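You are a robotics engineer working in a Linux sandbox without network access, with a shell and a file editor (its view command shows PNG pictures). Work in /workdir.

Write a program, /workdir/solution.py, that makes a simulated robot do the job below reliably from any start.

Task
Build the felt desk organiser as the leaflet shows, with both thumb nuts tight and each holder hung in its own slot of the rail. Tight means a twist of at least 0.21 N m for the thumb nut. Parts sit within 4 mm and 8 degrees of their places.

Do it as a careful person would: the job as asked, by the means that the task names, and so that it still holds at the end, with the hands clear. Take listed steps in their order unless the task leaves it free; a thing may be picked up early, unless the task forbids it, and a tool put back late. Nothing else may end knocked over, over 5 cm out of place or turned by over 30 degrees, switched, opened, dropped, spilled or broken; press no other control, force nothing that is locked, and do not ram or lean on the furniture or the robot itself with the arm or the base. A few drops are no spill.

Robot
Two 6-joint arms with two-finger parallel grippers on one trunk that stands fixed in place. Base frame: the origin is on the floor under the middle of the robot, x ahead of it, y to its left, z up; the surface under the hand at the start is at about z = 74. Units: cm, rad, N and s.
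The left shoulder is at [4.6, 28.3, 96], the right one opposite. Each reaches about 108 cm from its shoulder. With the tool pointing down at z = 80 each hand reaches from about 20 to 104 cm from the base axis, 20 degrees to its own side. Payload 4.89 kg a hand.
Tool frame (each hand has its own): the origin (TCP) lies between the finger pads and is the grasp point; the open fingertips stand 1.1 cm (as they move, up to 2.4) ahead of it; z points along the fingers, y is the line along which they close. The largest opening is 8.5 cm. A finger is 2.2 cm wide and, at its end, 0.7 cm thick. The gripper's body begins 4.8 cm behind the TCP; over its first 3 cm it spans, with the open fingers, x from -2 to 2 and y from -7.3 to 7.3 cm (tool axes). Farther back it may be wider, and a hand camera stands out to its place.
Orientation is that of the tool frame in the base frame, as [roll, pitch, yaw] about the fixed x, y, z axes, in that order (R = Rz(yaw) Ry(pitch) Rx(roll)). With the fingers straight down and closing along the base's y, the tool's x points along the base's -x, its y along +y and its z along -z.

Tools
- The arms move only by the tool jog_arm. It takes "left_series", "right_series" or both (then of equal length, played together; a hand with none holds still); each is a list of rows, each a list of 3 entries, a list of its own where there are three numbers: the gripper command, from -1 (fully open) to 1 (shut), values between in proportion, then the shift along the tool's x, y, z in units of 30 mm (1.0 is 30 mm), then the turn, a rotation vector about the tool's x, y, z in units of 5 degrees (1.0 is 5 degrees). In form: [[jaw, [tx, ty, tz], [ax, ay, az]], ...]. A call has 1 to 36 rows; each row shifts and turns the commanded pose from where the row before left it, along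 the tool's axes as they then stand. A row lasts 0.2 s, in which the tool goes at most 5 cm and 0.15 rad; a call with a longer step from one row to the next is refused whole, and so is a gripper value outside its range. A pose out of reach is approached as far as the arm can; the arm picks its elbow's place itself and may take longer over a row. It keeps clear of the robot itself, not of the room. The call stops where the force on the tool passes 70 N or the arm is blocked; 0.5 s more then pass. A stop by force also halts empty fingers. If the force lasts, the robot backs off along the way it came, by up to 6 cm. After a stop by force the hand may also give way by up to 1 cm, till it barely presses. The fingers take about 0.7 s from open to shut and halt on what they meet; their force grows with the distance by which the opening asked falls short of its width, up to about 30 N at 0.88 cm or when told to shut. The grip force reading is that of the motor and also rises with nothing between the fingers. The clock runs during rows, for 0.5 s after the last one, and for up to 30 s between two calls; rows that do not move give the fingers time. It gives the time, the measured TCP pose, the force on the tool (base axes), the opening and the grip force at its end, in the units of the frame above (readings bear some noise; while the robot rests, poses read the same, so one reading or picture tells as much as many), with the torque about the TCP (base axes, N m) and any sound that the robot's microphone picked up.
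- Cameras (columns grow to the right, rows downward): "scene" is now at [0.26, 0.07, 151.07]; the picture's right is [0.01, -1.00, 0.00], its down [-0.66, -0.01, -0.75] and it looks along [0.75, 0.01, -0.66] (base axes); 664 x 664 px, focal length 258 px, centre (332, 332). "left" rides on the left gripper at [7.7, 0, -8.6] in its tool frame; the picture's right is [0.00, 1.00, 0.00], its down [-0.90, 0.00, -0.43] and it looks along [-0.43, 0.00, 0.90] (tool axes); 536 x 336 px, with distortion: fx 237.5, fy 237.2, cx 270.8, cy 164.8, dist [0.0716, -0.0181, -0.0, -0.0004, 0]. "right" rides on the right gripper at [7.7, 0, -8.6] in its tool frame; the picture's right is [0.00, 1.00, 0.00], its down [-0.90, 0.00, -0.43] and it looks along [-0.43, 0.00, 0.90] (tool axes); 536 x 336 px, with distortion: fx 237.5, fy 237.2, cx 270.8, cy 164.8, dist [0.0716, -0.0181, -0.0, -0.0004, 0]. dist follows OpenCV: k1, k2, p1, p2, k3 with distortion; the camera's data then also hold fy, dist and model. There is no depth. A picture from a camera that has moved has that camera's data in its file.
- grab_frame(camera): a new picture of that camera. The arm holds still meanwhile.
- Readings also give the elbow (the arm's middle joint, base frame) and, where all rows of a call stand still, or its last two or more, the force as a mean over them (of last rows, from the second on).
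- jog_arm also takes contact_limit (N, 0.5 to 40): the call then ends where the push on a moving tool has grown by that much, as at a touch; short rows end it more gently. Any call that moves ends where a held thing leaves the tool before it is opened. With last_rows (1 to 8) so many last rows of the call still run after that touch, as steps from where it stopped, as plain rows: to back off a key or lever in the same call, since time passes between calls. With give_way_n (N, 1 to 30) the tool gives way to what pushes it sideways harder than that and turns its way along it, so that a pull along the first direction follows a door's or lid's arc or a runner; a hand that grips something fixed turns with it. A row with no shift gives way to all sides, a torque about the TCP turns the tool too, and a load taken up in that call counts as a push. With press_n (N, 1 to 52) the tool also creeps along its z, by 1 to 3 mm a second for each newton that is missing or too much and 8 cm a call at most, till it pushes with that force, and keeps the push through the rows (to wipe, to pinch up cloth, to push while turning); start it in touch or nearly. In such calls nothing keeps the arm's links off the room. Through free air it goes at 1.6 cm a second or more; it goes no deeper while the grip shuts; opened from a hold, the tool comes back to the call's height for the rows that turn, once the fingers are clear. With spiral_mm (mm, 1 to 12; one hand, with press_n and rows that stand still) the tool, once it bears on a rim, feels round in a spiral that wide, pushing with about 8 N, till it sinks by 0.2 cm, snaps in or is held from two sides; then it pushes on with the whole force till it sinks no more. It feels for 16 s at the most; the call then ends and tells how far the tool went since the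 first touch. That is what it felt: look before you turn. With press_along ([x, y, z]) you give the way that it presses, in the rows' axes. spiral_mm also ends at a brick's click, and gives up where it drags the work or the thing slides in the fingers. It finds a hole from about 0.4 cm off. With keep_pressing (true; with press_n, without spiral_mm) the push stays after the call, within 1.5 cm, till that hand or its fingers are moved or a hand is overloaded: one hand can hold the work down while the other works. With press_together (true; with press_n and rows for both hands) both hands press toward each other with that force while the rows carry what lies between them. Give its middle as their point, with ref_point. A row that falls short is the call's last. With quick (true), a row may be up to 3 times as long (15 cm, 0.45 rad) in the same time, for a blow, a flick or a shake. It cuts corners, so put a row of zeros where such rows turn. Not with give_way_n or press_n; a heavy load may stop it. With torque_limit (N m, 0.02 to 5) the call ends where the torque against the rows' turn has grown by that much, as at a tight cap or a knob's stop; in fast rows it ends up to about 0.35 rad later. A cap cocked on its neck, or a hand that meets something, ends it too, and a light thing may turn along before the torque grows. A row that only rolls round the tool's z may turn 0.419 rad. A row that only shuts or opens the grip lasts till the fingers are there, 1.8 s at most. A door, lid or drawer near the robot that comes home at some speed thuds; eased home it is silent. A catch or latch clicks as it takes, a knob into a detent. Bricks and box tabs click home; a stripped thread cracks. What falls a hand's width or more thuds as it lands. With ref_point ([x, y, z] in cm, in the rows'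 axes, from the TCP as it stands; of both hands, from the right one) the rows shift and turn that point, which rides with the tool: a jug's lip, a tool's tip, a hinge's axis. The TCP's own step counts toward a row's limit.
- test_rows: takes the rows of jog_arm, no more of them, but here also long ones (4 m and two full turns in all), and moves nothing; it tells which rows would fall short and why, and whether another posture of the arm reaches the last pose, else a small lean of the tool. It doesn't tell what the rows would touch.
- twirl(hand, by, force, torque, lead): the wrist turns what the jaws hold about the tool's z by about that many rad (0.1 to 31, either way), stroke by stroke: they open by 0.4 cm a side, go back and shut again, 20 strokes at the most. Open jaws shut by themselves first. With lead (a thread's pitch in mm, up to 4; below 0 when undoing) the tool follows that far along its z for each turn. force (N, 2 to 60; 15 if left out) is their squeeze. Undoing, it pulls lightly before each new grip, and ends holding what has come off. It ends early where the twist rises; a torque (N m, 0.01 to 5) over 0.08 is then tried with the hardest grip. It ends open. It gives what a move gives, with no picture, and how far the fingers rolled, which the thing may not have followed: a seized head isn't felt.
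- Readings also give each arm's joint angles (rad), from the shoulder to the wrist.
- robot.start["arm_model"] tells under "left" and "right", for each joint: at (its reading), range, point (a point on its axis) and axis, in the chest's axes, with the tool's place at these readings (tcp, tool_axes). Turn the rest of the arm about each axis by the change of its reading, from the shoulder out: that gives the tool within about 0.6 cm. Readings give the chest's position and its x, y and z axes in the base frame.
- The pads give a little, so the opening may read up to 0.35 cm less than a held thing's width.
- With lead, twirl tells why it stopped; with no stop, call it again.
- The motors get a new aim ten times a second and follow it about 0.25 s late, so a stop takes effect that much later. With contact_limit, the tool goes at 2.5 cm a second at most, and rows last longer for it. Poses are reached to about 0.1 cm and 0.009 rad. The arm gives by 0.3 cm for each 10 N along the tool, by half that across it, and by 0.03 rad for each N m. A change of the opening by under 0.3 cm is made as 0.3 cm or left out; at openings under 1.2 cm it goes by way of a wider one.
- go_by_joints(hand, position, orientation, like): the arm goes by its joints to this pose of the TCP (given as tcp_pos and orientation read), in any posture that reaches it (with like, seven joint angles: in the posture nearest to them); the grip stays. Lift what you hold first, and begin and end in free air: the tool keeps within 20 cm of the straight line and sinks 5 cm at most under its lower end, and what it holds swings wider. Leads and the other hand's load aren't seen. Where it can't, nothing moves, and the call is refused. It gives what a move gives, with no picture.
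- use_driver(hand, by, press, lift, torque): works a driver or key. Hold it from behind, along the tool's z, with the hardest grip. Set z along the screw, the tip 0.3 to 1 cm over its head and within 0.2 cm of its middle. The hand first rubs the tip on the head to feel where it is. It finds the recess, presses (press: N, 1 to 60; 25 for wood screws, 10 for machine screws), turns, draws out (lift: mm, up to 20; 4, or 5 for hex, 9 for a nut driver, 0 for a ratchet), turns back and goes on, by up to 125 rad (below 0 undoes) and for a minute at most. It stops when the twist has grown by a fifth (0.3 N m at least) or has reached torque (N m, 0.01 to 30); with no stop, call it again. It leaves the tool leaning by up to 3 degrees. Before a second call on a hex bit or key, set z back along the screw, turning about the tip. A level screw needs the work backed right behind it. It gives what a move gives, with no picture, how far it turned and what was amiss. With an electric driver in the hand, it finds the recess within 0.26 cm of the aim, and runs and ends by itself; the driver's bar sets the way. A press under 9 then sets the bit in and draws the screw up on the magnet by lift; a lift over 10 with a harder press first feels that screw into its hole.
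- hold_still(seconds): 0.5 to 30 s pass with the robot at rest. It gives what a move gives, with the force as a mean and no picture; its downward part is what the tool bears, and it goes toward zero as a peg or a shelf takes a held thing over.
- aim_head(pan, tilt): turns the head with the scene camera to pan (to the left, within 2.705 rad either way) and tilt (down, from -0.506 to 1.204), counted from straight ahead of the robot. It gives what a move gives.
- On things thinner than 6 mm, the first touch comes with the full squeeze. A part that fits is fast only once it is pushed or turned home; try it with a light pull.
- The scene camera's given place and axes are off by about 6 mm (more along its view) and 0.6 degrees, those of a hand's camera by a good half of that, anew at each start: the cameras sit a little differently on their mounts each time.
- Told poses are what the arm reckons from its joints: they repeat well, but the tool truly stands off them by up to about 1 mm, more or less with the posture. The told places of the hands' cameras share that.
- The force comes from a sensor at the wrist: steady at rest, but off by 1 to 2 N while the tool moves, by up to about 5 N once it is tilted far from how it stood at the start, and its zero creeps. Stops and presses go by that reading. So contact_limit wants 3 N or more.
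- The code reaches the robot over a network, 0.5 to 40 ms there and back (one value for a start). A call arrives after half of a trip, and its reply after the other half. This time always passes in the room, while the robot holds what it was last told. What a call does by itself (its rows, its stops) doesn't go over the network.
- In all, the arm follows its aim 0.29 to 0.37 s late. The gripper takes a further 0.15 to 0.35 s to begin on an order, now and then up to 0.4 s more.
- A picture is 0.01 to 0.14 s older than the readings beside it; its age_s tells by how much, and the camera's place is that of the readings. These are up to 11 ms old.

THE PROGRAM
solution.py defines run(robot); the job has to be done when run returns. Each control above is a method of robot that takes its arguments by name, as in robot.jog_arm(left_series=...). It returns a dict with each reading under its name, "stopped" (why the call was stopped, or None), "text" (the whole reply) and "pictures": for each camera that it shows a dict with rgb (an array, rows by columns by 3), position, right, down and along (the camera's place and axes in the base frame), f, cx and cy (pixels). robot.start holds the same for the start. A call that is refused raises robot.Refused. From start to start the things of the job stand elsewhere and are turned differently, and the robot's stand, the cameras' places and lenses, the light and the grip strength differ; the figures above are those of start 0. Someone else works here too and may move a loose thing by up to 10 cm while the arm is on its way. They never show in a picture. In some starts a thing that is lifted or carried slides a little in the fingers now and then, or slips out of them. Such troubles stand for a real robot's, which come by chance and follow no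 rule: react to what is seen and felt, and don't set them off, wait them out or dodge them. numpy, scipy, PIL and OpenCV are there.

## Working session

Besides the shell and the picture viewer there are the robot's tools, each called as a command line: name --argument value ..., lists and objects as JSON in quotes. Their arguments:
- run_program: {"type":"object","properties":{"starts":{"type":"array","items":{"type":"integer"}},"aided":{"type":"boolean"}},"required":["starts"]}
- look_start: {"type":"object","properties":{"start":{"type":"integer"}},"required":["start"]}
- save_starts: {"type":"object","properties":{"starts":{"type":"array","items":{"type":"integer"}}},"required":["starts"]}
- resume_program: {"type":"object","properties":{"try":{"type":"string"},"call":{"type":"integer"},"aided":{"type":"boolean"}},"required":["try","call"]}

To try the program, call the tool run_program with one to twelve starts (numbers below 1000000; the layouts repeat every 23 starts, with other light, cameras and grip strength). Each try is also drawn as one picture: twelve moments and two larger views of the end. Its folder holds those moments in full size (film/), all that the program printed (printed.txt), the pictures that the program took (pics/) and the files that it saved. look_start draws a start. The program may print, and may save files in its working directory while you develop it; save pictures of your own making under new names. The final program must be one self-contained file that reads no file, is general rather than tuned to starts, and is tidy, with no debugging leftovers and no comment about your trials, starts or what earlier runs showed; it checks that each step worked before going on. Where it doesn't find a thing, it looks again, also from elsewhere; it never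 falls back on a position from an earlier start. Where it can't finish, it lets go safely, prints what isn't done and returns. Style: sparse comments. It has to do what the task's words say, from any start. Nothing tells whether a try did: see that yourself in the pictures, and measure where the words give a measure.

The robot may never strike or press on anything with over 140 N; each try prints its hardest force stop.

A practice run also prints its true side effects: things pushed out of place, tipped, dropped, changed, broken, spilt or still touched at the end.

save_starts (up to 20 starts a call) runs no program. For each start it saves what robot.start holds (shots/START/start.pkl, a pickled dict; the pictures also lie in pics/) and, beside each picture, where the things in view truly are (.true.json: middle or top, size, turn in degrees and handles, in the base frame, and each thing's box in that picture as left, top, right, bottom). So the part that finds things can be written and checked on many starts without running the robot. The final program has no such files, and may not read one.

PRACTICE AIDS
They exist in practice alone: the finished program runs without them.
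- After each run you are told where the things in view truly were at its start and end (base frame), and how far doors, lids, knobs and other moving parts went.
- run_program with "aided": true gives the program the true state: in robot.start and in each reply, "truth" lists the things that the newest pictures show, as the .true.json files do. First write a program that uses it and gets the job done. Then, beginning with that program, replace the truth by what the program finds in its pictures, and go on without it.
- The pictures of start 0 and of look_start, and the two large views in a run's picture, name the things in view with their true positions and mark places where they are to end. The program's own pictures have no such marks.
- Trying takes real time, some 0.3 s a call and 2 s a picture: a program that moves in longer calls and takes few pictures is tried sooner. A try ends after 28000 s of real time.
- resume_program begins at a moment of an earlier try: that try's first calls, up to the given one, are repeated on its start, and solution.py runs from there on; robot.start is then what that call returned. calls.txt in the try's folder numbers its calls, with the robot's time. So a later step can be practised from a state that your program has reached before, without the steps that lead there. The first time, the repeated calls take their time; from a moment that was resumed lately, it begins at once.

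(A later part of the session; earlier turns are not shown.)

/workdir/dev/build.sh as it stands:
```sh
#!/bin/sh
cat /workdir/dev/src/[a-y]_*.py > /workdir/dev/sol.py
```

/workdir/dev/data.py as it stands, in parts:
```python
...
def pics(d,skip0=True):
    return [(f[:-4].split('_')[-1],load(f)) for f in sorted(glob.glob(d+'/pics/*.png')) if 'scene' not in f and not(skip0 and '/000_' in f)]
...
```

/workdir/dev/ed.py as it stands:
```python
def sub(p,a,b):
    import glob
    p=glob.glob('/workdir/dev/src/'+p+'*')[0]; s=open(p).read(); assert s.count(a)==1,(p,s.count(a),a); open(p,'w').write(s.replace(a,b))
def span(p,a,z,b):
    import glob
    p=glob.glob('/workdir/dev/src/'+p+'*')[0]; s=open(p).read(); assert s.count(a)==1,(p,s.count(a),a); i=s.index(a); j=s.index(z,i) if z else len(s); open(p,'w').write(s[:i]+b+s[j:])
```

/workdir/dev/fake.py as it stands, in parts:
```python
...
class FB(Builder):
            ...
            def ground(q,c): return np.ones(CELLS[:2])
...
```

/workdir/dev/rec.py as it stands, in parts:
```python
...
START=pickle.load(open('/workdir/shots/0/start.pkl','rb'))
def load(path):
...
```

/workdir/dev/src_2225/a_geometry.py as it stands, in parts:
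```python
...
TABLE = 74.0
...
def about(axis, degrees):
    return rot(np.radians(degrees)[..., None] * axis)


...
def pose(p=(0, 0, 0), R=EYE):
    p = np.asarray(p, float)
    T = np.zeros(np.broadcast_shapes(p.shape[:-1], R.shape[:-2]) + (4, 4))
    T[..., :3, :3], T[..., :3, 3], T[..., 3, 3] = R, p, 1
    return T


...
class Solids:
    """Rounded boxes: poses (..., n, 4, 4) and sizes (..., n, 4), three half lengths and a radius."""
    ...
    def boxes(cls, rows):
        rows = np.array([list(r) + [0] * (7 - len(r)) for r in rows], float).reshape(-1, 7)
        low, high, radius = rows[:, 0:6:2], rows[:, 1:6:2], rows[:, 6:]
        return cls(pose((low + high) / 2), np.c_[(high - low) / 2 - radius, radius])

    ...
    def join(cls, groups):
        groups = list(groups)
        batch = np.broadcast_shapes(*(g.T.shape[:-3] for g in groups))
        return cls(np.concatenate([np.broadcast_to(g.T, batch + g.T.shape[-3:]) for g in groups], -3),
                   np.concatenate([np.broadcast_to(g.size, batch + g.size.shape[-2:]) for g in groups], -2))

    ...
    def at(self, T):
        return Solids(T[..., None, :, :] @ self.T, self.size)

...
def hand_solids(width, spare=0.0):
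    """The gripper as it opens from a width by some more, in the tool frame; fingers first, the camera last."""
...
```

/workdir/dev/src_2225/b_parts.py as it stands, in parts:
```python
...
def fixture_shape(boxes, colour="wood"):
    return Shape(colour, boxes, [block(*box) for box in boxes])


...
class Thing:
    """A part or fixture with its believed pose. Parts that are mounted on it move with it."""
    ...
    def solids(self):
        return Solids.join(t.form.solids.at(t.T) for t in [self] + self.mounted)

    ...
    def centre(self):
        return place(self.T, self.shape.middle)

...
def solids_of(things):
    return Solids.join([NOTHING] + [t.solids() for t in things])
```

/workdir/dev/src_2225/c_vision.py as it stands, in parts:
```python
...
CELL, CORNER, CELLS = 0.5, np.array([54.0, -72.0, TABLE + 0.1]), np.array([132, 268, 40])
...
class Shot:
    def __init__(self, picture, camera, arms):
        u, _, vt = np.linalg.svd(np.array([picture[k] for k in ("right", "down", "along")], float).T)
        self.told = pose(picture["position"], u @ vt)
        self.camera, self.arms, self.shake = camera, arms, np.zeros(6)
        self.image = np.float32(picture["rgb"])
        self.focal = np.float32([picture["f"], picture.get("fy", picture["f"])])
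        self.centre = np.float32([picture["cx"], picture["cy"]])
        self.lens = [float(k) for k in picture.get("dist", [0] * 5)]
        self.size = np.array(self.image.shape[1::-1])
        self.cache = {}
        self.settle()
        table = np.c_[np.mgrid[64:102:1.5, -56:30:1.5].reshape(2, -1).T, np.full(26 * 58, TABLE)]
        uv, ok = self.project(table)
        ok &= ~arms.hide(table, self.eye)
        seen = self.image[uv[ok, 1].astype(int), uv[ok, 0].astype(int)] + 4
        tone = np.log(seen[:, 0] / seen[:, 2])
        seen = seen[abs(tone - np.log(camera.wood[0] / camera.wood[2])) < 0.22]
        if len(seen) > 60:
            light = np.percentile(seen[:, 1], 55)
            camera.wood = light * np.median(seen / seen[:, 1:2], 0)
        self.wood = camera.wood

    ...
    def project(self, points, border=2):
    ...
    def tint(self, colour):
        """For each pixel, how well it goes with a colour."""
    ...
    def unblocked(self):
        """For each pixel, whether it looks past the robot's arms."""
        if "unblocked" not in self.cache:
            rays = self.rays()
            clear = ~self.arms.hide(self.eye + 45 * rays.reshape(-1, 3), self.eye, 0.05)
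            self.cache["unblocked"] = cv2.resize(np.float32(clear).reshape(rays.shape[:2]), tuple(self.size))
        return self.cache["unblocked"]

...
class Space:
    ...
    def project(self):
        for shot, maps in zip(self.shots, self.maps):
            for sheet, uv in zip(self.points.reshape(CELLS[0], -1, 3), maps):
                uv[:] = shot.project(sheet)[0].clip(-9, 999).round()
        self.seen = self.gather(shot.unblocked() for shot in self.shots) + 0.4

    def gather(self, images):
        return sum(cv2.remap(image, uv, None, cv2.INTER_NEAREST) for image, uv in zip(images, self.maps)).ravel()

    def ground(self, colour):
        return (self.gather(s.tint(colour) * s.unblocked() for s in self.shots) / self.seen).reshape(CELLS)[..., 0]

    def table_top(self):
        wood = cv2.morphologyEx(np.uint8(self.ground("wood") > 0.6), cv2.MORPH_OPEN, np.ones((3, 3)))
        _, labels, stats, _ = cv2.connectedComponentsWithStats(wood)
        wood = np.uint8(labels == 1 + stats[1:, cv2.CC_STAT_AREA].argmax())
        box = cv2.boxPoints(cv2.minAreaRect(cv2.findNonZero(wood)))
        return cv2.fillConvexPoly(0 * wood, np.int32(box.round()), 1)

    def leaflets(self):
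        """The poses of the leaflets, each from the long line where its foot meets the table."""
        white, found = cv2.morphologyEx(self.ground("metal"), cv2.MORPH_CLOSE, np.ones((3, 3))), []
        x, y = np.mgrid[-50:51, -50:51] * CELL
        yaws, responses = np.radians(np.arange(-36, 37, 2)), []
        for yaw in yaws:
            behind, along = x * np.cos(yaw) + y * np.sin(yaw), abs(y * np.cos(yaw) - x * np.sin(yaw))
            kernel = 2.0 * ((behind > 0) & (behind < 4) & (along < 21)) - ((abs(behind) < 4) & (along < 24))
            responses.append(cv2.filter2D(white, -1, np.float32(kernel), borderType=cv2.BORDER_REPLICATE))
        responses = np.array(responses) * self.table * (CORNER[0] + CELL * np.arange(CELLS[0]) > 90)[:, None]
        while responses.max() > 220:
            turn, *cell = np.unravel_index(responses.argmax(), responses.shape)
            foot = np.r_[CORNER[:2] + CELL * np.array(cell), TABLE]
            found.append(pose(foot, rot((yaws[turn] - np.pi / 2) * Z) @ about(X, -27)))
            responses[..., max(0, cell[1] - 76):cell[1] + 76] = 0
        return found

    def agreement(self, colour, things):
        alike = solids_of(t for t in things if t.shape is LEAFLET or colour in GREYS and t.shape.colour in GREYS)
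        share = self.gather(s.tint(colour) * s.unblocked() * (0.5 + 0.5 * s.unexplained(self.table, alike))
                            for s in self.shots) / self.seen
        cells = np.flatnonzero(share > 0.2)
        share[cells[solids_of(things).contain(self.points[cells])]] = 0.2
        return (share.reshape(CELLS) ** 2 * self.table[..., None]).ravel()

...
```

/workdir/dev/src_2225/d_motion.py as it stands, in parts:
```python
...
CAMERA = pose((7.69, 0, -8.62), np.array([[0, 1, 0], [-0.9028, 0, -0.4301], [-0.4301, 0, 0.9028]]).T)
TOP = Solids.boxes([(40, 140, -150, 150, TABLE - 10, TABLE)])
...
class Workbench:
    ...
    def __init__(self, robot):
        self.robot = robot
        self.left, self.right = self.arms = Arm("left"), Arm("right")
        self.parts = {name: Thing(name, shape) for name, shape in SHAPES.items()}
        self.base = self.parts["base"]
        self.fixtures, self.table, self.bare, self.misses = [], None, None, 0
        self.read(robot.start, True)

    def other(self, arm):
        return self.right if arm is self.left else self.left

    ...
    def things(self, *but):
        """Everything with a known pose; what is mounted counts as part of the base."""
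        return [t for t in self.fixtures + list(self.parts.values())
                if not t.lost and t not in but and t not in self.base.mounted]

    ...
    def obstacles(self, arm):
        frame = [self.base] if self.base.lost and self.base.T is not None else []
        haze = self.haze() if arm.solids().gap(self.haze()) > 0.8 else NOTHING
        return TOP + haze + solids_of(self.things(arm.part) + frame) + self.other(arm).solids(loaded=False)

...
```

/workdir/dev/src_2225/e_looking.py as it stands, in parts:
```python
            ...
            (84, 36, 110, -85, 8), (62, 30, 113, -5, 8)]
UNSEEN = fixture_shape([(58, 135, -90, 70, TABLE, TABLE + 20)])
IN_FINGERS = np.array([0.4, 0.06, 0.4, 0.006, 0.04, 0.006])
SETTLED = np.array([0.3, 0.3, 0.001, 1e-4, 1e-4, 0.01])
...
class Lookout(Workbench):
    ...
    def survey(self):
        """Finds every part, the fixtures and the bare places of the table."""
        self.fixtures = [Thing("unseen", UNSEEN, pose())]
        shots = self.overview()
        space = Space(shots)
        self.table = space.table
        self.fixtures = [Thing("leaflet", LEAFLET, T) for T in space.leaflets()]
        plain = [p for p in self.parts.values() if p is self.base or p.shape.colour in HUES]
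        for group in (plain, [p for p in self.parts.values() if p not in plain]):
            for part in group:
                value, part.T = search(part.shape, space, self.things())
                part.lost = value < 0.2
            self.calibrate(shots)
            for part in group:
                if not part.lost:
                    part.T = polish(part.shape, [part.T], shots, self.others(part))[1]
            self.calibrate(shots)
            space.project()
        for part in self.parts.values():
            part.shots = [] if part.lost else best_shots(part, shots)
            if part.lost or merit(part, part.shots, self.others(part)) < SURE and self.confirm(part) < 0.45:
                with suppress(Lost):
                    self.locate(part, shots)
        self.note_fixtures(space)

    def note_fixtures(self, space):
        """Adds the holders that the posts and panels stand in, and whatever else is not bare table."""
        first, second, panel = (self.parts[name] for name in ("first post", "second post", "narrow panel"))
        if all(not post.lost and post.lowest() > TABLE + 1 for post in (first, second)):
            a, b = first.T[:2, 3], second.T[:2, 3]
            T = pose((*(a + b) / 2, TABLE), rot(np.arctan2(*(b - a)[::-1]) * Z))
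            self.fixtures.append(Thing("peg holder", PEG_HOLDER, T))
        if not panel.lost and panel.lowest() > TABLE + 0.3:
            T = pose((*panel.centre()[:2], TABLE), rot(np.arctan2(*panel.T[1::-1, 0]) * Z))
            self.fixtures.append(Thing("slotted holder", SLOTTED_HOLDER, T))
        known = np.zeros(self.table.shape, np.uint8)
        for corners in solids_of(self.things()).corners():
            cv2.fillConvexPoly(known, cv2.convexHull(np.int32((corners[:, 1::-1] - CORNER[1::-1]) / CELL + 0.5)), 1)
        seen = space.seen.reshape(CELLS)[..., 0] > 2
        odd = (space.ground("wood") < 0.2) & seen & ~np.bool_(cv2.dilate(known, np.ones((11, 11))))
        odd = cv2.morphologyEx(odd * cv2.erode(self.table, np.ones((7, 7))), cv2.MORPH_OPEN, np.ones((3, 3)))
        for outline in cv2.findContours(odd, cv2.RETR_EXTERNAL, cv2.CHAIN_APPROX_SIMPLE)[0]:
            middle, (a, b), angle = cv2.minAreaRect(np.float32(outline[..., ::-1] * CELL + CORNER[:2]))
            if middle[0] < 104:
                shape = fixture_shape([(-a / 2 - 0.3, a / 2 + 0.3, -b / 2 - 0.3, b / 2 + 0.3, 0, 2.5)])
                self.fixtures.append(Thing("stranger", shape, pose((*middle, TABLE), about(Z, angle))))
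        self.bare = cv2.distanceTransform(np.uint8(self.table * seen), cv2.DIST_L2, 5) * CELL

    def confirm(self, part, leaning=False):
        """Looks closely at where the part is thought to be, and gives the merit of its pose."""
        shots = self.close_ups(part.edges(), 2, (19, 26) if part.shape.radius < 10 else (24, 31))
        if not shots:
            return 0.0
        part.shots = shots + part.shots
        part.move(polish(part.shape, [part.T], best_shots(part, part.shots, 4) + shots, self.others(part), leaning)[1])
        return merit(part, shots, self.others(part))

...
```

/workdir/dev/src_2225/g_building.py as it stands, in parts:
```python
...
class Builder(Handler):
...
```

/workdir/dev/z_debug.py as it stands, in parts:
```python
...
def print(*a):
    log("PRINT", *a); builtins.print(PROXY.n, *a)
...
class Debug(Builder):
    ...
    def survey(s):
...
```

View /workdir/view/a.png

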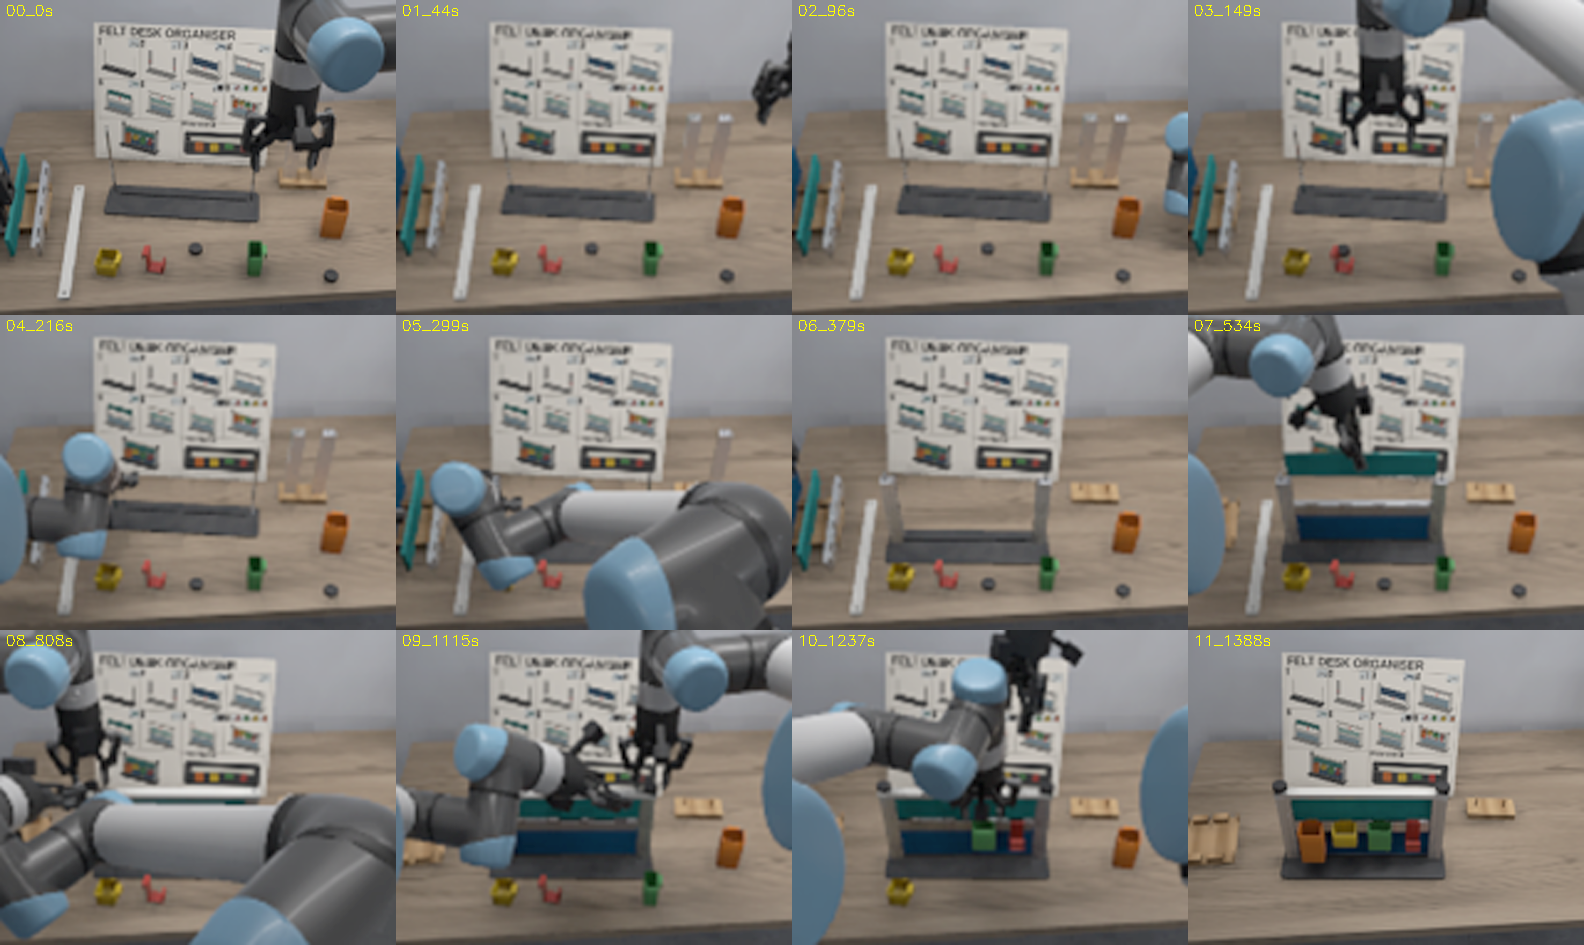

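```bash
cd /workdir/runs/040_start138; python - <<'E'
import cv2,glob,numpy as np,json
ims=[]
for f in sorted(glob.glob('film/*.png'))[:6]:
    im=cv2.imread(f); h,w=im.shape[:2]; x0=(w-h)//2; s=h/664
    c=im[int(150*s):int(340*s),x0+int(440*s):x0+int(664*s)]; c=cv2.resize(c,(448,380),interpolation=cv2.INTER_CUBIC); c=(255*(c/255)**.7).astype('uint8')
    cv2.putText(c,f[5:-4],(5,15),0,.5,(0,255,255),1); ims.append(c)
print(h,w)
cv2.imwrite('/workdir/view/a.png',np.vstack([np.hstack(ims[i:i+3]) for i in range(0,6,3)]))
for f in sorted(glob.glob('pics/*right.json'))[:26]:
    j=json.load(open(f)); print(f[5:8],np.round(j['position']),np.round(j['along'],2),np.round(j['down'],2))
E
grep grab calls.txt | head -40 | cut -d' ' -f1,2 | tr '\n' ';'
```

```text
400 640
000 [ 62. -20. 107.] [ 0.43 -0.   -0.9 ] [ 0.9  -0.    0.43]
029 [ 62. -13. 113.] [ 0.57 -0.1  -0.82] [ 0.8  -0.14  0.58]
032 [ 80. -10. 113.] [ 0.61  0.   -0.8 ] [ 0.8  -0.    0.61]
035 [ 82. -36. 112.] [ 0.46  0.13 -0.88] [0.85 0.23 0.48]
039 [ 86. -38. 112.] [-0.35  0.35 -0.87] [-0.62  0.62  0.49]
042 [ 84. -44. 110.] [ 0.05  0.55 -0.83] [0.07 0.83 0.55]
046 [ 62. -38. 113.] [ 0.55  0.05 -0.84] [0.83 0.07 0.55]
051 [ 99. -79.  95.] [-0.02 -0.   -1.  ] [-0.96 -0.26  0.03]
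062 [ 88. -56.  80.] [ 0.5  -0.87 -0.02] [ 0.01 -0.01  1.  ]
066 [ 96. -27. 102.] [-0.08 -0.28 -0.96] [-0.25 -0.92  0.29]
070 [ 77. -34.  87.] [ 0.97  0.26 -0.02] [0.02 0.01 1.  ]
074 [ 96. -27. 106.] [-0.14 -0.26 -0.96] [-0.48 -0.83  0.29]
093 [ 70.  -5. 108.] [ 0.3  -0.   -0.96] [0.96 0.   0.3 ]
096 [46.  2. 88.] [ 0.94 -0.25 -0.23] [ 0.22 -0.06  0.97]
099 [ 44. -13.  82.] [ 0.97  0.26 -0.02] [0.02 0.01 1.  ]
103 [ 75. -26. 101.] [ 0.    0.75 -0.66] [0.   0.66 0.75]
142 [ 72. -19.  87.] [ 0.94 -0.   -0.34] [0.34 0.   0.94]
155 [ 63. -17.  87.] [ 0.94 -0.   -0.33] [0.33 0.   0.94]
161 [ 75. -27.  94.] [ 0.94 -0.1  -0.33] [ 0.33 -0.04  0.94]
165 [ 82. -27.  87.] [ 0.94 -0.1  -0.33] [ 0.33 -0.04  0.94]
178 [ 69.  15. 104.] [ 0.94 -0.08 -0.33] [ 0.33 -0.02  0.94]
192 [69. 15. 86.] [ 0.95 -0.07 -0.32] [ 0.32 -0.02  0.95]
197 [65. 15. 89.] [ 0.95 -0.07 -0.32] [ 0.32 -0.03  0.95]
203 [ 94. -39. 106.] [ 0.01  0.08 -1.  ] [-0.1  -0.99 -0.08]
207 [ 94. -34.  98.] [ 0.01  0.08 -1.  ] [-0.1  -0.99 -0.08]
219 [ 80. -18. 115.] [-0.   -0.08 -1.  ] [ 0.08  0.99 -0.08]
5 5.9;8 7.7;11 10.1;14 15.4;17 18.2;20 22.0;25 27.6;28 29.6;31 31.9;34 37.3;37 40.1;40 43.9;43 81.3;53 92.2;56 100.9;59 107.7;62 115.2;68 130.6;71 135.9;77 148.6;80 151.8;83 153.9;86 157.9;92 169.5;95 174.5;99 182.8;102 188.1;107 198.4;112 206.4;119 219.3;120 219.4;130 242.5;131 242.6;137 251.9;140 257.4;148 273.0;151 274.6;152 274.6;164 297.3;165 297.4;
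```

View /workdir/view/a.png

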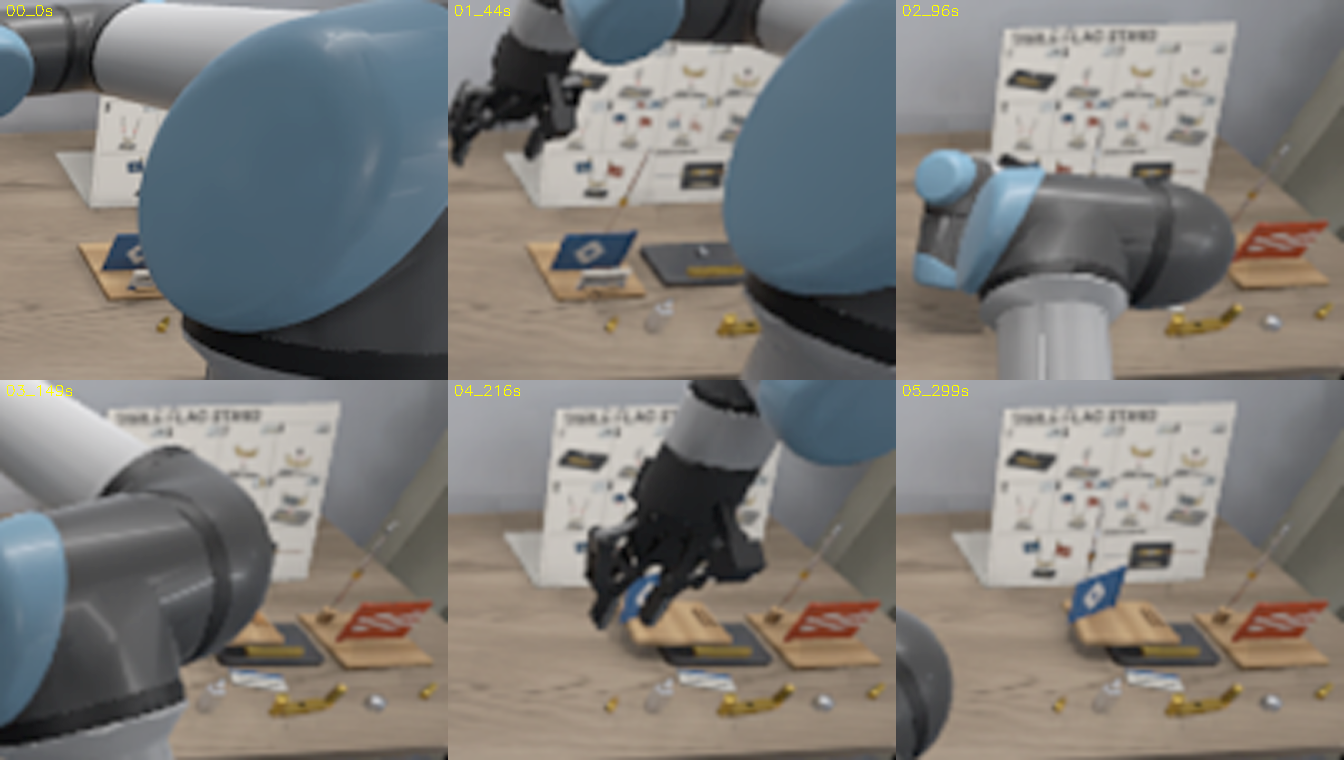

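```bash
cd /workdir; python - <<'E'
import json,glob
own=('organiser','grooved','felt','slotted','top bar','pen cup','clip dish','marker','cable','thumb','peg holder')
for k in range(23):
    T={}; lo=99
    for f in glob.glob(f'shots/{k}/pics/*.true.json'):
        j=json.load(open(f)); j=j if isinstance(j,list) else j.get('things',j.get('truth'))
        for t in j:
            if not any(o in t['name'] for o in own): T[t['name']+str(round(t['centre'][1]))]=t
            else: lo=min(lo,t['centre'][1])
    near=sorted(T.values(),key=lambda t:-t['centre'][1])[:4]
    print(k,lo,[(t['name'][:9],[round(c) for c in t['centre']],[round(c) for c in t['size']]) for t in near])
E
grep -h "survey" runs/03[269]_*/log.txt | sed 's/\[\[.*//; s/\.0//g; s/stranger/s/g; s/leaflet/L/g; s/ holder//g' | tr -d "'(),[]" | cut -c1-230 | head -14; sed -n '/^LEAFLET/,/^SLOTTED_HOLDER/p' dev/src/b_parts.py; grep -n "def fixture_shape" -A6 dev/src/b_parts.py
```

```text
0 -35.3 []
1 -41.3 []
2 -45.1 []
3 -42.6 [('spear fin', [70, -64, 76], [1, 1, 3])]
4 -40.1 []
5 -51.2 []
6 -34.3 []
7 -47.4 [('spear fin', [70, -64, 76], [1, 1, 3]), ('welcome s', [79, -66, 77], [8, 1, 4])]
8 -36.4 []
9 -42.7 []
10 -47.2 [('spear fin', [76, -70, 76], [1, 1, 3])]
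11 -34.6 []
12 -19.8 []
13 -42.1 []
14 -34.1 []
15 -40.4 []
16 -53.6 []
17 -48.5 []
18 -42.0 []
19 -54.8 []
20 -40.5 []
21 -41.1 []
22 -40.8 []
# 52 survey L 114 -5 85 L 113 -72 85 peg 95 -32 76 slotted 88 33 75 s 84 -66 75 
# 40 survey L 118 5 85 L 119 -72 85 peg 91 -37 76 slotted 86 25 75 s 90 -68 75 
# 40 survey L 119 -10 85 L 113 -72 85 peg 95 -31 76 slotted 90 31 75 s 84 -66 75 
# 40 survey L 121 -11 85 L 119 -72 85 peg 92 -34 76 slotted 88 27 75 s 90 -68 75 
# 40 survey L 118 -19 85 peg 88 -38 76 slotted 85 22 75 s 87 -70 75 
# 40 survey L 114 -72 85 L 116 22 85 peg 75 -7 76 slotted 83 43 75 s 86 -70 75 s 84 -57 75 
# 40 survey L 115 -9 85 peg 98 -39 76 slotted 88 20 75 s 87 -70 75 
# 40 survey L 117 -20 85 peg 95 -38 76 slotted 78 22 75 s 86 -70 75 
# 40 survey L 119 -2 85 L 113 -72 85 peg 87 -35 76 slotted 87 26 75 s 84 -68 75 
# 40 survey L 120 -13 85 peg 86 -37 76 slotted 90 27 75 s 90 -68 75 
# 40 survey L 118 4 85 L 118 -72 85 peg 91 -37 76 slotted 86 25 75 s 89 -68 75 
# 40 survey L 117 4 85 L 113 -72 85 peg 88 -26 76 slotted 79 32 75 s 91 -72 75 s 84 -66 75 
# 40 survey L 123 -7 85 L 118 -72 85 peg 97 -37 76 slotted 83 26 75 s 90 -68 75 
# 40 survey L 113 -72 85 L 116 22 85 peg 75 -7 76 slotted 83 42 75 s 88 -62 75 s 86 -70 75 s 84 -57 75 
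LEAFLET = fixture_shape([(-21.5, 21.5, -0.3, 9, 0, 30)], "white")
PEG_HOLDER = fixture_shape([(-5.5, 5.5, -3, 3, 0, 1.8)] + [(x - .3, x + .3, -.3, .3, 1.8, 4.1) for x in (-3.25, 3.25)])
SLOTTED_HOLDER = fixture_shape([(-6, 6, -6.4, 6.2, 0, 0.75)] + [(x - 1.5, x + 1.5, -6.4, 6.2, 0, 2.2) for x in (-6, 6)])
229:def fixture_shape(boxes, colour="wood"):
230-    return Shape(colour, boxes, [block(*box) for box in boxes])
231-
232-
233-POST, NUT = post_shape(), nut_shape()
234-SHAPES = {"base": base_shape(), "wide panel": panel_shape("blue", 7.2), "narrow panel": panel_shape("teal", 5.0),
235-          "top bar": bar_shape(), "rail": rail_shape(), "first post": POST, "second post": POST,
```

```bash
cd /workdir/runs/040_start138; python - <<'E'
import cv2,glob,json,numpy as np
ims=[]
for n in (35,46,51,62):
    f=f'pics/{n:03d}_right.png'; im=cv2.imread(f); j=json.load(open(f[:-4]+'.json')); im=(255*(im/255)**.7).astype('uint8')
    im=cv2.resize(im,None,fx=1.5,fy=1.5,interpolation=cv2.INTER_CUBIC)
    R=np.array([j['right'],j['down'],j['along']]); 
    for y in (-55,-60,-65,-70,-75):
        for x in (70,80,90,100):
            c=R@(np.array([x,y,74])-j['position'])
            if c[2]>3:
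                p=c[:2]/c[2]; r=p@p; p=p*(1+.0716*r-.018*r*r)*j['f']+(j['cx'],j['cy'])
                if r<2: cv2.circle(im,tuple(np.int32(p*1.5).tolist()),2,(0,255,255) if y%10==0 else (255,0,255),-1)
    cv2.putText(im,f[5:-4]+' '+str(np.round(j['position'],0)),(5,15),0,.5,(0,255,255),1); ims.append(im)
cv2.imwrite('/workdir/view/a.png',np.vstack([np.hstack(ims[i:i+2]) for i in range(0,4,2)]))
E
```

```text
(no output)
```

View /workdir/view/a.png

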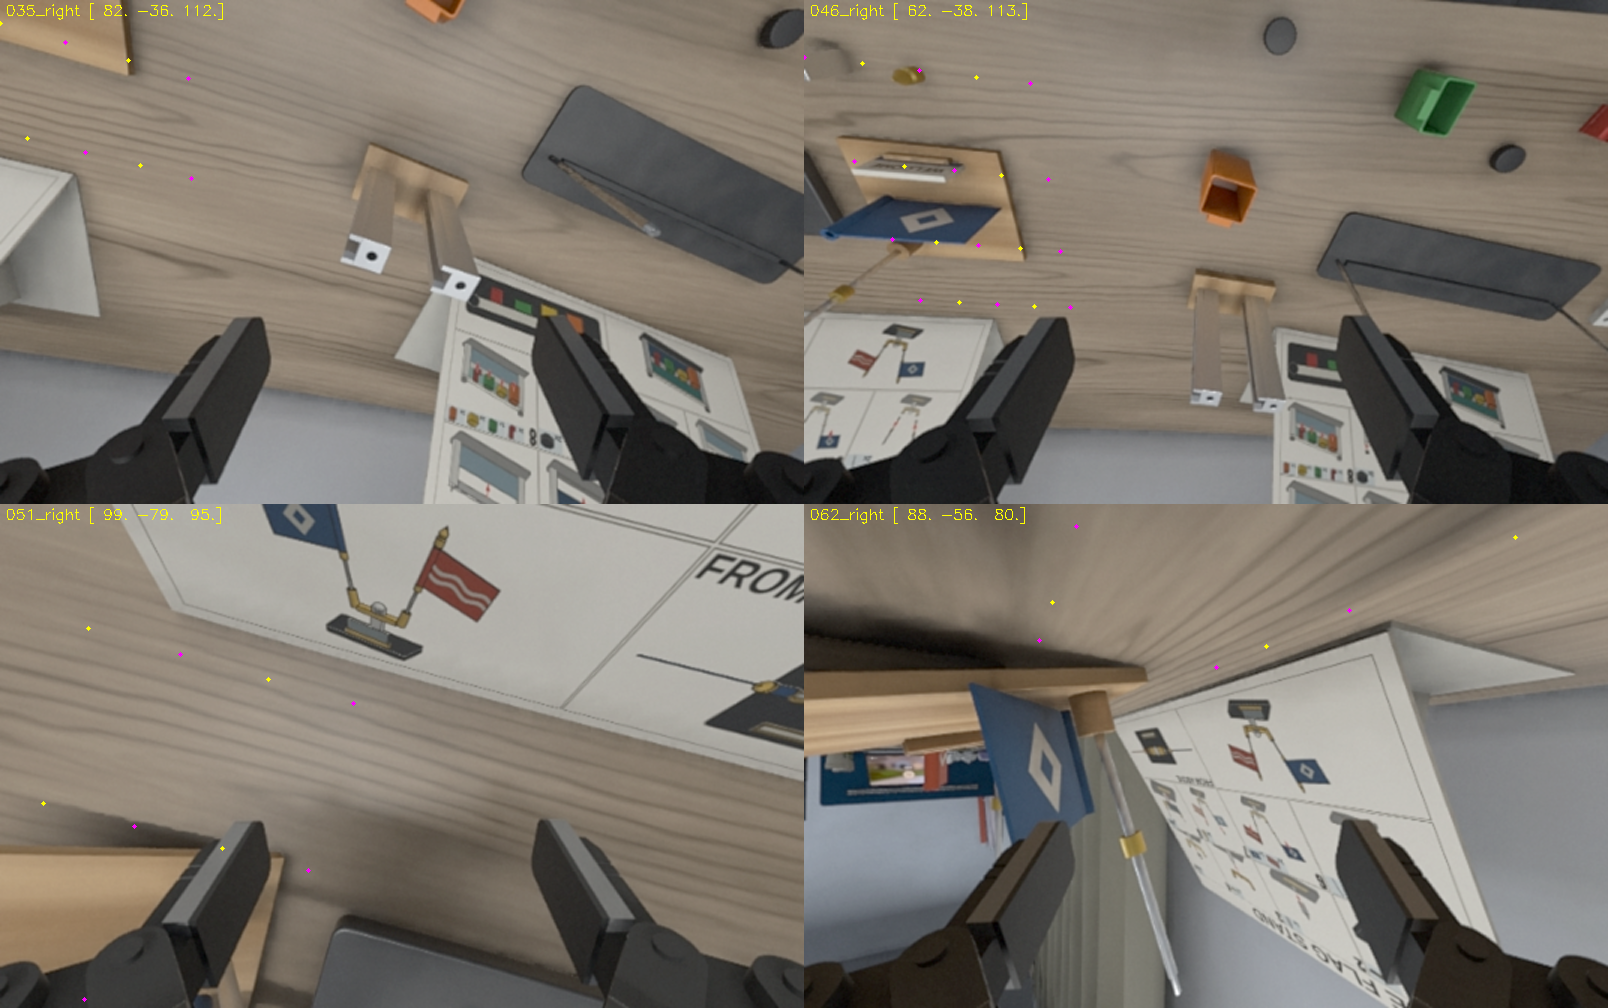

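```bash
cd /workdir/dev; cat > sagstat.py <<'E'
import pickle,glob,numpy as np
for run in sorted(glob.glob('/workdir/runs/03[2569]_*')):
    out=[];last=None
    for f in sorted(glob.glob(run+'/refit_*.pkl')):
        st=pickle.load(open(f,'rb'))
        t={x['name']:x for x in st['truth'] or []}
        if 'slotted rail' in t and 'rail' in st['mounted'] and st['doubt'] is not None:
            out.append(f"{st['part'].split()[-1][:4]}{round(100*(t['slotted rail']['centre'][2]-83.9))}")
        if 'slotted rail' in t: last=t
    if out: print(run[-12:],' '.join(out),'| end',last['slotted rail']['centre'][2],last['slotted rail']['tilt'],[last[k]['centre'][2] for k in('wide felt panel','narrow felt panel') if k in last])
E
python sagstat.py; cat tsurvey.py | head -40; head -c 1500 x_sag2.py
```

```text
/032_start69 pane0 bar0 nut0 nut0 hook0 pock0 dish-20 cup-30 | end 83.6 2 [78.9, 87.3]
/032_start70 pane0 bar0 nut0 nut0 hook0 pock0 dish-10 cup-20 | end 83.7 2 [79.0, 87.4]
/032_start72 pane0 bar0 nut0 nut0 hook0 pock-20 dish-30 cup-20 | end 83.7 2 [79.0, 87.4]
/032_start73 pane0 bar0 nut0 nut0 hook0 pock0 dish-10 cup-30 | end 83.6 2 [79.0, 87.4]
/032_start74 pane0 bar0 nut0 nut0 hook0 pock-20 dish-30 cup-30 | end 83.6 2 [79.0, 87.3]
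/032_start81 pane0 bar0 nut0 nut0 nut0 hook0 pock-20 dish-20 cup-30 | end 83.6 2 [79.0, 87.4]
/032_start87 pane0 bar0 nut0 nut0 hook0 pock0 dish-10 cup-30 | end 83.6 2 [79.0, 87.3]
/032_start88 pane0 bar0 nut0 nut0 hook0 pock-20 dish-30 cup-30 | end 83.6 2 [79.0, 87.4]
/032_start89 pane0 bar0 nut0 nut0 hook0 pock-20 dish-30 cup-30 | end 83.6 2 [79.0, 87.3]
/032_start91 pane0 bar0 nut0 nut0 hook0 pock-20 dish0 cup-10 | end 83.8 2 [79.1, 87.6]
035_start101 pane0 bar0 nut0 nut0 hook0 pock-20 dish-30 cup-20 | end 83.7 2 [79.0, 87.4]
035_start102 pane0 bar0 nut0 nut0 hook0 pock-20 dish-30 cup-30 | end 83.6 2 [79.0, 87.4]
035_start103 pane0 bar0 nut0 nut0 hook0 pock-20 dish-20 cup-30 | end 83.6 2 [79.0, 87.4]
035_start105 pane0 bar0 nut0 nut0 hook0 pock0 dish-20 cup-30 | end 83.6 2 [79.0, 87.3]
035_start107 pane0 bar0 nut0 nut0 hook0 pock0 dish-10 cup-30 | end 83.6 2 [79.0, 87.3]
035_start108 pane0 bar0 nut0 nut0 hook0 pock0 dish-20 cup-30 | end 83.6 2 [79.0, 87.3]
035_start113 pane0 bar0 bar0 nut0 nut0 hook0 pock-20 dish-30 cup-30 | end 83.6 2 [79.0, 87.4]
/035_start94 pane0 bar0 nut0 nut0 hook0 pock-20 dish-20 cup-20 | end 83.7 2 [79.0, 87.4]
/035_start98 pane0 bar0 nut0 nut0 hook0 pock0 dish-10 cup-20 | end 83.7 2 [79.0, 87.5]
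/035_start99 pane0 bar0 nut0 nut0 hook0 pock0 dish-20 cup-30 | end 83.6 2 [78.9, 87.3]
036_start116 pane0 bar0 nut0 nut0 hook0 pock-10 dish-10 cup-20 | end 83.7 2 [79.0, 87.4]
036_start123 pane0 bar0 nut0 nut0 hook0 pock-20 dish-20 cup-10 | end 83.8 2 [79.0, 87.5]
036_start124 pane0 bar0 nut0 nut0 hook0 pock-20 dish-30 cup-30 | end 83.6 2 [79.0, 87.4]
036_start127 pane0 pane0 bar0 nut0 nut0 hook0 pock0 dish-10 cup-30 | end 83.6 2 [79.0, 87.3]
036_start129 pane0 bar0 nut0 nut0 hook0 pock-20 dish-30 cup-30 | end 83.6 2 [79.0, 87.3]
036_start130 pane0 bar0 nut0 nut0 hook0 pock-20 dish-20 cup-30 | end 83.6 2 [79.0, 87.4]
036_start131 pane0 bar0 nut0 nut0 hook0 pock0 dish-10 cup-20 | end 83.7 2 [79.0, 87.4]
036_start132 pane0 bar0 nut0 nut0 hook0 pock-20 dish-30 cup-30 | end 83.6 2 [79.0, 87.4]
036_start134 pane0 bar0 nut0 nut0 hook0 pock0 dish-20 cup-30 | end 83.6 2 [79.0, 87.3]
036_start136 pane0 bar0 nut0 nut0 hook0 pock-20 dish-30 cup-30 | end 83.6 2 [79.0, 87.4]
039_start115 pane0 bar0 nut0 nut0 hook0 pock-10 dish-50 dish-20 cup-20 | end 83.7 2 [79.0, 87.5]
039_start121 pane0 bar0 nut0 nut0 hook0 pock-20 dish-30 cup-40 | end 83.5 2 [78.9, 87.3]
039_start125 pane0 bar0 nut0 nut0 hook0 hook0 hook0 pock-40 dish-20 dish-30 cup-30 pock-50 | end 83.4 2 [78.9, 87.1]
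from data import *
CAMT=pose((7.69,0,-8.62),np.array([[0,1,0],[-.9028,0,-.4301],[-.4301,0,.9028]]).T)
def mkshots(d,n=None):
    cams={'left':Camera(),'right':Camera()}; out=[]
    for name,p in pics(d)[:n]:
        u,_,vt=np.linalg.svd(np.array([p[k] for k in('right','down','along')]).T); T=pose(p['position'],u@vt)@inv(CAMT)
        s=Shot(p,cams[name],hand_solids(8.5)[:-1].at(T)); s.file=p['file']; out.append(s)
    return out,cams
def draw(shot,things,sc=2,cen=None,half=None):
    im=(255*(shot.image/255)**.75).astype('uint8'); o=np.zeros(2)
    if cen is not None:
        o=shot.project(np.array([cen],float))[0][0].round()-half
        im=cv2.warpAffine(im,np.array([[sc,0,-o[0]*sc],[0,sc,-o[1]*sc]],float),(int(2*half*sc),int(2*half*sc)),flags=cv2.INTER_CUBIC)
    else: im=cv2.warpAffine(im,np.array([[sc,0,0],[0,sc,0]],float),(int(536*sc),int(336*sc)),flags=cv2.INTER_CUBIC)
    for t in things:
        if t.T is None: continue
        f=shot.match(t.edges(),t.solids(),solids_of([x for x in things if x is not t]),1.5)
        if f is None: continue
        for q,off,g in zip((shot.project(f[0])[0]-o)*sc,f[2],f[3]):
            cv2.circle(im,(int(q[0]*16),int(q[1]*16)),14,(0,255,0) if g>6 and abs(off)<.8 else (255,0,255),-1,cv2.LINE_AA,4)
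    return im[::-1,::-1].copy()
def err(n,T,tr):
    c=[m for m in tr if m in SHAPES and SHAPES[m] is SHAPES[n]]; best=None
    for m in c:
        sh=SHAPES[n]; off,turn=apart(T@sh.twins,tr[m],sh.middle); i=turn.argmin()
        if best is None or off[i]<best[0]: best=(off[i],turn[i],place(T,sh.middle)-place(tr[m],sh.middle))
    return best
def survey(shots,cams,tr,k):
    t0=time.time(); sp=Space(shots); fixed=[Thing('leaflet',LEAFLET,lf) for lf in sp.leaflets()]
    ms={}; P={}
    def cal():
        th=list(P.values()); adjust(th,[doubt_of(x) for x in th],shots,solids_of(fixed),(5,4,3,2,2),calibrate=True,shake=True)
    first=['base','wide panel','narrow panel',*SLOTS]
    for n in first:
        ms[n],T=search(SHAPES[n],sp,fixed+list(P.values())); P[n]=Thing(n,SHAPES[n],T)
    cal()
    for n in first:
        ms[n],P[n].T=polish(SHAPES[n],[P[n].T],shots,solids_of(fixed+[x for x in P.values() if x is not P[n]]))
    cal(); sp=Space(shots,sp.table)
    for n in SHAPES:

NAMES=['wide felt panel','slotted rail','narrow felt panel','cable hook','marker pocket','clip dish','pen cup']
def tell(s, what, arm):
    F = s.feel(arm)
    cur = {}
    for cam in ("scene", arm.name):
        PROXY.grab_frame(camera=cam)
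        cur.update({t['name']: t for t in PROXY.truth or []})
    R = s.base.T[:3, :3]
    log("SAG", f"{what:16s}", ' '.join(f"{cur[n]['centre'][2]}/{cur[n]['tilt']}" if n in cur else '-' for n in NAMES), "F", r_(F[:3] @ R, 1), r_(F[3:] @ R), "z", r_(arm.T[2, 3]))
def probe(s):
    s.survey()
    part = s.parts["pen cup"]; arm = s.holder(part); part.T = arm.T @ arm.hold
    R = s.base.T[:3, :3]
    def push(v, say=True):
        s.glide(arm, pose(R @ np.array(v, float)) @ arm.T, 0.1)
        if say: tell(s, f"  push{v}", arm)
    s.untwist_rail(arm); s.let_go(arm); tell(s, "released", arm)
    part.T = s.base.T @ HANGING @ SEATS[part.name][0]
    s.base.mounted.append(part)
    for name in ("clip dish", "cable hook"):
        part = s.parts[name]; s.base.mounted.remove(part)
        part.T = s.base.T @ pose(-0.2 * Z) @ HANGING @ SEATS[part.name][0]
        arm = s.advance(s.plan(part)); tell(s, "  gripped " + name, arm)
        push((0, 0, 0.2))
        for i in range(3): push((0, 0.1, 0.05))
        push((0, -0.15, 0)); push((0, 0, -0.1))
        arm.release(); s.jaws(arm, arm.span + 0.6); tell(s, "released", arm)
        s.jaws(arm, arm.span - 0.85); push((0, 0.25, 0.3)); 
        arm.release(); s.jaws(arm, arm.span + 0.6); tell(s, "r
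```

```bash
cd /workdir/dev; export OMP_NUM_THREADS=1 OPENBLAS_NUM_THREADS=1; python - <<'E'
from ed import *
sub('c_','''    def ground(self, colour):
        return (self.gather(s.tint(colour) * s.unblocked() for s in self.shots) / self.seen).reshape(CELLS)[..., 0]
''','''    def share(self, colour):
        return (self.gather(s.tint(colour) * s.unblocked() for s in self.shots) / self.seen).reshape(CELLS)
''')
sub('c_','np.uint8(self.ground("wood") > 0.6)','np.uint8(self.share("wood")[..., 0] > 0.6)')
sub('c_','cv2.morphologyEx(self.ground("metal"), cv2.MORPH_CLOSE','cv2.morphologyEx(self.share("metal")[..., 0], cv2.MORPH_CLOSE')
sub('c_','''    def agreement(self, colour, things):''','''    def in_view(self):
        return self.seen.reshape(CELLS)[..., 0] > 2

    def strangers(self, things):
        """Boxes over whatever is neither bare table nor one of the things, as high as no shot sees table past it."""
        known, found = np.zeros(self.table.shape, np.uint8), []
        for corners in solids_of(things).corners():
            cv2.fillConvexPoly(known, cv2.convexHull(np.int32((corners[:, 1::-1] - CORNER[1::-1]) / CELL + 0.5)), 1)
        heights = np.cumprod(self.share("wood") < 0.2, axis=2).sum(2) * CELL
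        odd = (heights > 0) & self.in_view() & ~np.bool_(cv2.dilate(known, np.ones((11, 11))))
        odd = cv2.morphologyEx(odd * cv2.erode(self.table, np.ones((7, 7))), cv2.MORPH_OPEN, np.ones((3, 3)))
        for outline in cv2.findContours(odd, cv2.RETR_EXTERNAL, cv2.CHAIN_APPROX_SIMPLE)[0]:
            middle, (a, b), angle = cv2.minAreaRect(np.float32(outline[..., ::-1] * CELL + CORNER[:2]))
            if middle[0] < 104:
                height = max(heights[cv2.fillPoly(0 * odd, [outline], 1) > 0].max(), 2.5)
                shape = fixture_shape([(-a / 2 - 0.3, a / 2 + 0.3, -b / 2 - 0.3, b / 2 + 0.3, 0, height)])
                found.append(Thing("stranger", shape, pose((*middle, TABLE), about(Z, angle))))
        return found

    def agreement(self, colour, things):''')
span('e_','        known = np.zeros(self.table.shape, np.uint8)','    def confirm(self, part','''        self.fixtures += space.strangers(self.things())
        self.bare = cv2.distanceTransform(np.uint8(self.table * space.in_view()), cv2.DIST_L2, 5) * CELL

''')
sub('e_','''UNSEEN = fixture_shape([(58, 135, -90, 70, TABLE, TABLE + 20)])
''','''BEYOND = Solids.boxes([(58, 135, -150, -70, TABLE, TABLE + 26), (58, 135, 62, 150, TABLE, TABLE + 26)])
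''')
sub('e_','''        self.fixtures = [Thing("unseen", UNSEEN, pose())]
''','')
sub('e_','''            space.project()
        for part in self.parts.values():
''','''            space.project()
        self.unknown = BEYOND + solids_of(space.strangers(self.things()))
        for part in self.parts.values():
''')
sub('e_','''        self.note_fixtures(space)
''','''        self.note_fixtures(space)
        self.unknown = BEYOND
''')
sub('d_','''        self.fixtures, self.table, self.bare, self.misses = [], None, None, 0
''','''        self.fixtures, self.table, self.bare, self.misses = [], None, None, 0
        self.unknown = Solids.boxes([(58, 135, -150, 150, TABLE, TABLE + 20)])
''')
sub('d_','''        return TOP + haze + solids_of(self.things(arm.part) + frame) + self.other(arm).solids(loaded=False)''',
'''        things = solids_of(self.things(arm.part) + frame)
        return TOP + self.unknown + haze + things + self.other(arm).solids(loaded=False)''')
E
sh build.sh; grep -n "unseen\|UNSEEN\|\.ground(" src/* z_debug.py fake.py rec.py; sed -n '/^def pics/,/^def /p' data.py; sed -n 60,100p fake.py | cut -c1-220
cat > strang.py <<'E'
import sys,glob,time
from rec import *
CAMT=CAMERA
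def run(d):
    class R: start=START
    b=Builder(R); cams={'left':b.left.camera,'right':b.right.camera}
    shots=[]
    for name,p in [x for x in pics(d) if '000_' not in x[1]['file']][:12]:
        u,_,vt=np.linalg.svd(np.array([p[k] for k in('right','down','along')]).T); T=pose(p['position'],u@vt)@inv(CAMT)
        shots.append(Shot(p,cams[name],hand_solids(8.5)[:-1].at(T)))
    b.overview=lambda: shots
    asked=[]
    def confirm(part,leaning=False): asked.append((part.name,part.centre().round().tolist())); b.pre=b.unknown; return 1
    b.confirm=confirm; b.locate=lambda part,shots=(): asked.append((part.name,'LOST'))
    b.survey()
    f=lambda S:[(np.round(c.min(0)[:2]).astype(int).tolist(),np.round(c.max(0)-(0,0,TABLE)).astype(int).tolist()) for c in S.corners()]
    print(d[-12:],int(d.split('start')[1].split('/')[0])%23,asked,'POST',f(solids_of([t for t in b.fixtures if t.name=='stranger'])),'PRE',f(b.pre)[2:] if hasattr(b,'pre') else '',flush=True)
    pickle.dump([(t.name,t.T,[tuple(np.c_[t.shape.corners.min(0),t.shape.corners.max(0)].ravel())]) for t in b.fixtures if t.name=='stranger'],open(f"str_{int(d.split('start')[1].split('/')[0])%23}.pkl",'wb'))
for d in sys.argv[1:]: run(d)
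E
ls -d ../runs/03[67]_* ../runs/040_* | awk -F start '{printf "%s:%d ", $0, $2%23}' | sed 's|../runs/||g'
```

```text
fake.py:65:        s.fixtures=[Thing('unseen',UNSEEN,pose())]
def pics(d,skip0=True):
    return [(f[:-4].split('_')[-1],load(f)) for f in sorted(glob.glob(d+'/pics/*.png')) if 'scene' not in f and not(skip0 and '/000_' in f)]
def grid(ims,cols,out):
            s.steps.append(f'{plan.part.name.split()[-1]}:{arm.name[0]}{"" if act=="mount" else act.split()[0].upper()}{plan.cost:.1f}')
        return super().advance(plan)
    def drag(s,site):
        s.steps.append(f'DRAG{s.base.T[:2,3].round().tolist()}->{site[:2,3].round().tolist()},{apart(site,s.base.T)[1]:.0f}'); super().drag(site)
    def survey(s):
        s.fixtures=[Thing('unseen',UNSEEN,pose())]
        n=len(s.overview()); 
        if n<12: print('  only',n,'views')
        tr=truth(s.k)
        if s.k==3: tr['rail']=nudged(tr['rail'],np.array([0,0,.5,0,.035,0]),tr['rail'][:3,3])
        for n,p in s.parts.items(): p.T=tr[n]; p.lost=False
        s.fixtures=[Thing('leaflet',LEAFLET,pose((max(107,s.base.T[0,3]+9),s.base.T[1,3],74),about(Z,-90)@about(X,-27)))]
        s.table=np.zeros(CELLS[:2],np.uint8); x0=min(p.centre()[0] for p in s.parts.values())-4
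        s.table[int((x0-54)*2):,:int((s.parts['wide panel'].centre()[1]+8+72)*2)]=1
        class Sp:
            seen=np.full(CELLS,5)
            def ground(q,c): return np.ones(CELLS[:2])
        s.note_fixtures(Sp())
        if os.path.exists(f'/workdir/dev/real/{s.k}.pkl'):
            st=pickle.load(open(f'/workdir/dev/real/{s.k}.pkl','rb')); s.table,s.bare=st['table'],st['bare']
            s.fixtures=[Thing(n,{"leaflet":LEAFLET,"peg holder":PEG_HOLDER,"slotted holder":SLOTTED_HOLDER}.get(n) or fixture_shape(b),T) for n,T,b in st['fixtures']]
            if s.k==3: s.parts['rail'].T=st['parts']['rail']
if __name__=='__main__':
  for k in map(int,sys.argv[1:]):
    t0=time.time(); r=Fake(k); b=FB(r,k)
    sol.print=lambda *a:(print('  ',*a) if 'in place' not in str(a[0]) and a[0]!='' else None)
    try: b.build(); ok="ok" if len(b.base.mounted)==12 else "FAIL"
    except Trouble as e: ok='FAIL '+str(e)
    print(k,ok,' '.join(b.steps),f'\n    RISK {sum(r.risk.values()):.0f} len {r.len:.0f}',{n[:8]:int(v) for n,v in r.risk.items() if v>4},f'| calls {r.calls} t {r.t:.0f} pics {r.pics} cpu {time.time()-t0:.0f}',flush=True
036_start116:1 036_start123:8 036_start124:9 036_start127:12 036_start129:14 036_start130:15 036_start131:16 036_start132:17 036_start134:19 036_start136:21 037_start114:22 037_start115:0 037_start117:2 037_start118:3 037_start119:4 037_start120:5 037_start121:6 037_start122:7 037_start125:10 037_start126:11 037_start128:13 037_start133:18 040_start135:20 040_start137:22 040_start138:0 040_start139:1 040_start140:2 040_start141:3 040_start142:4 040_start143:5 040_start144:6 040_start145:7 040_start146:8 040_start147:9 
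```

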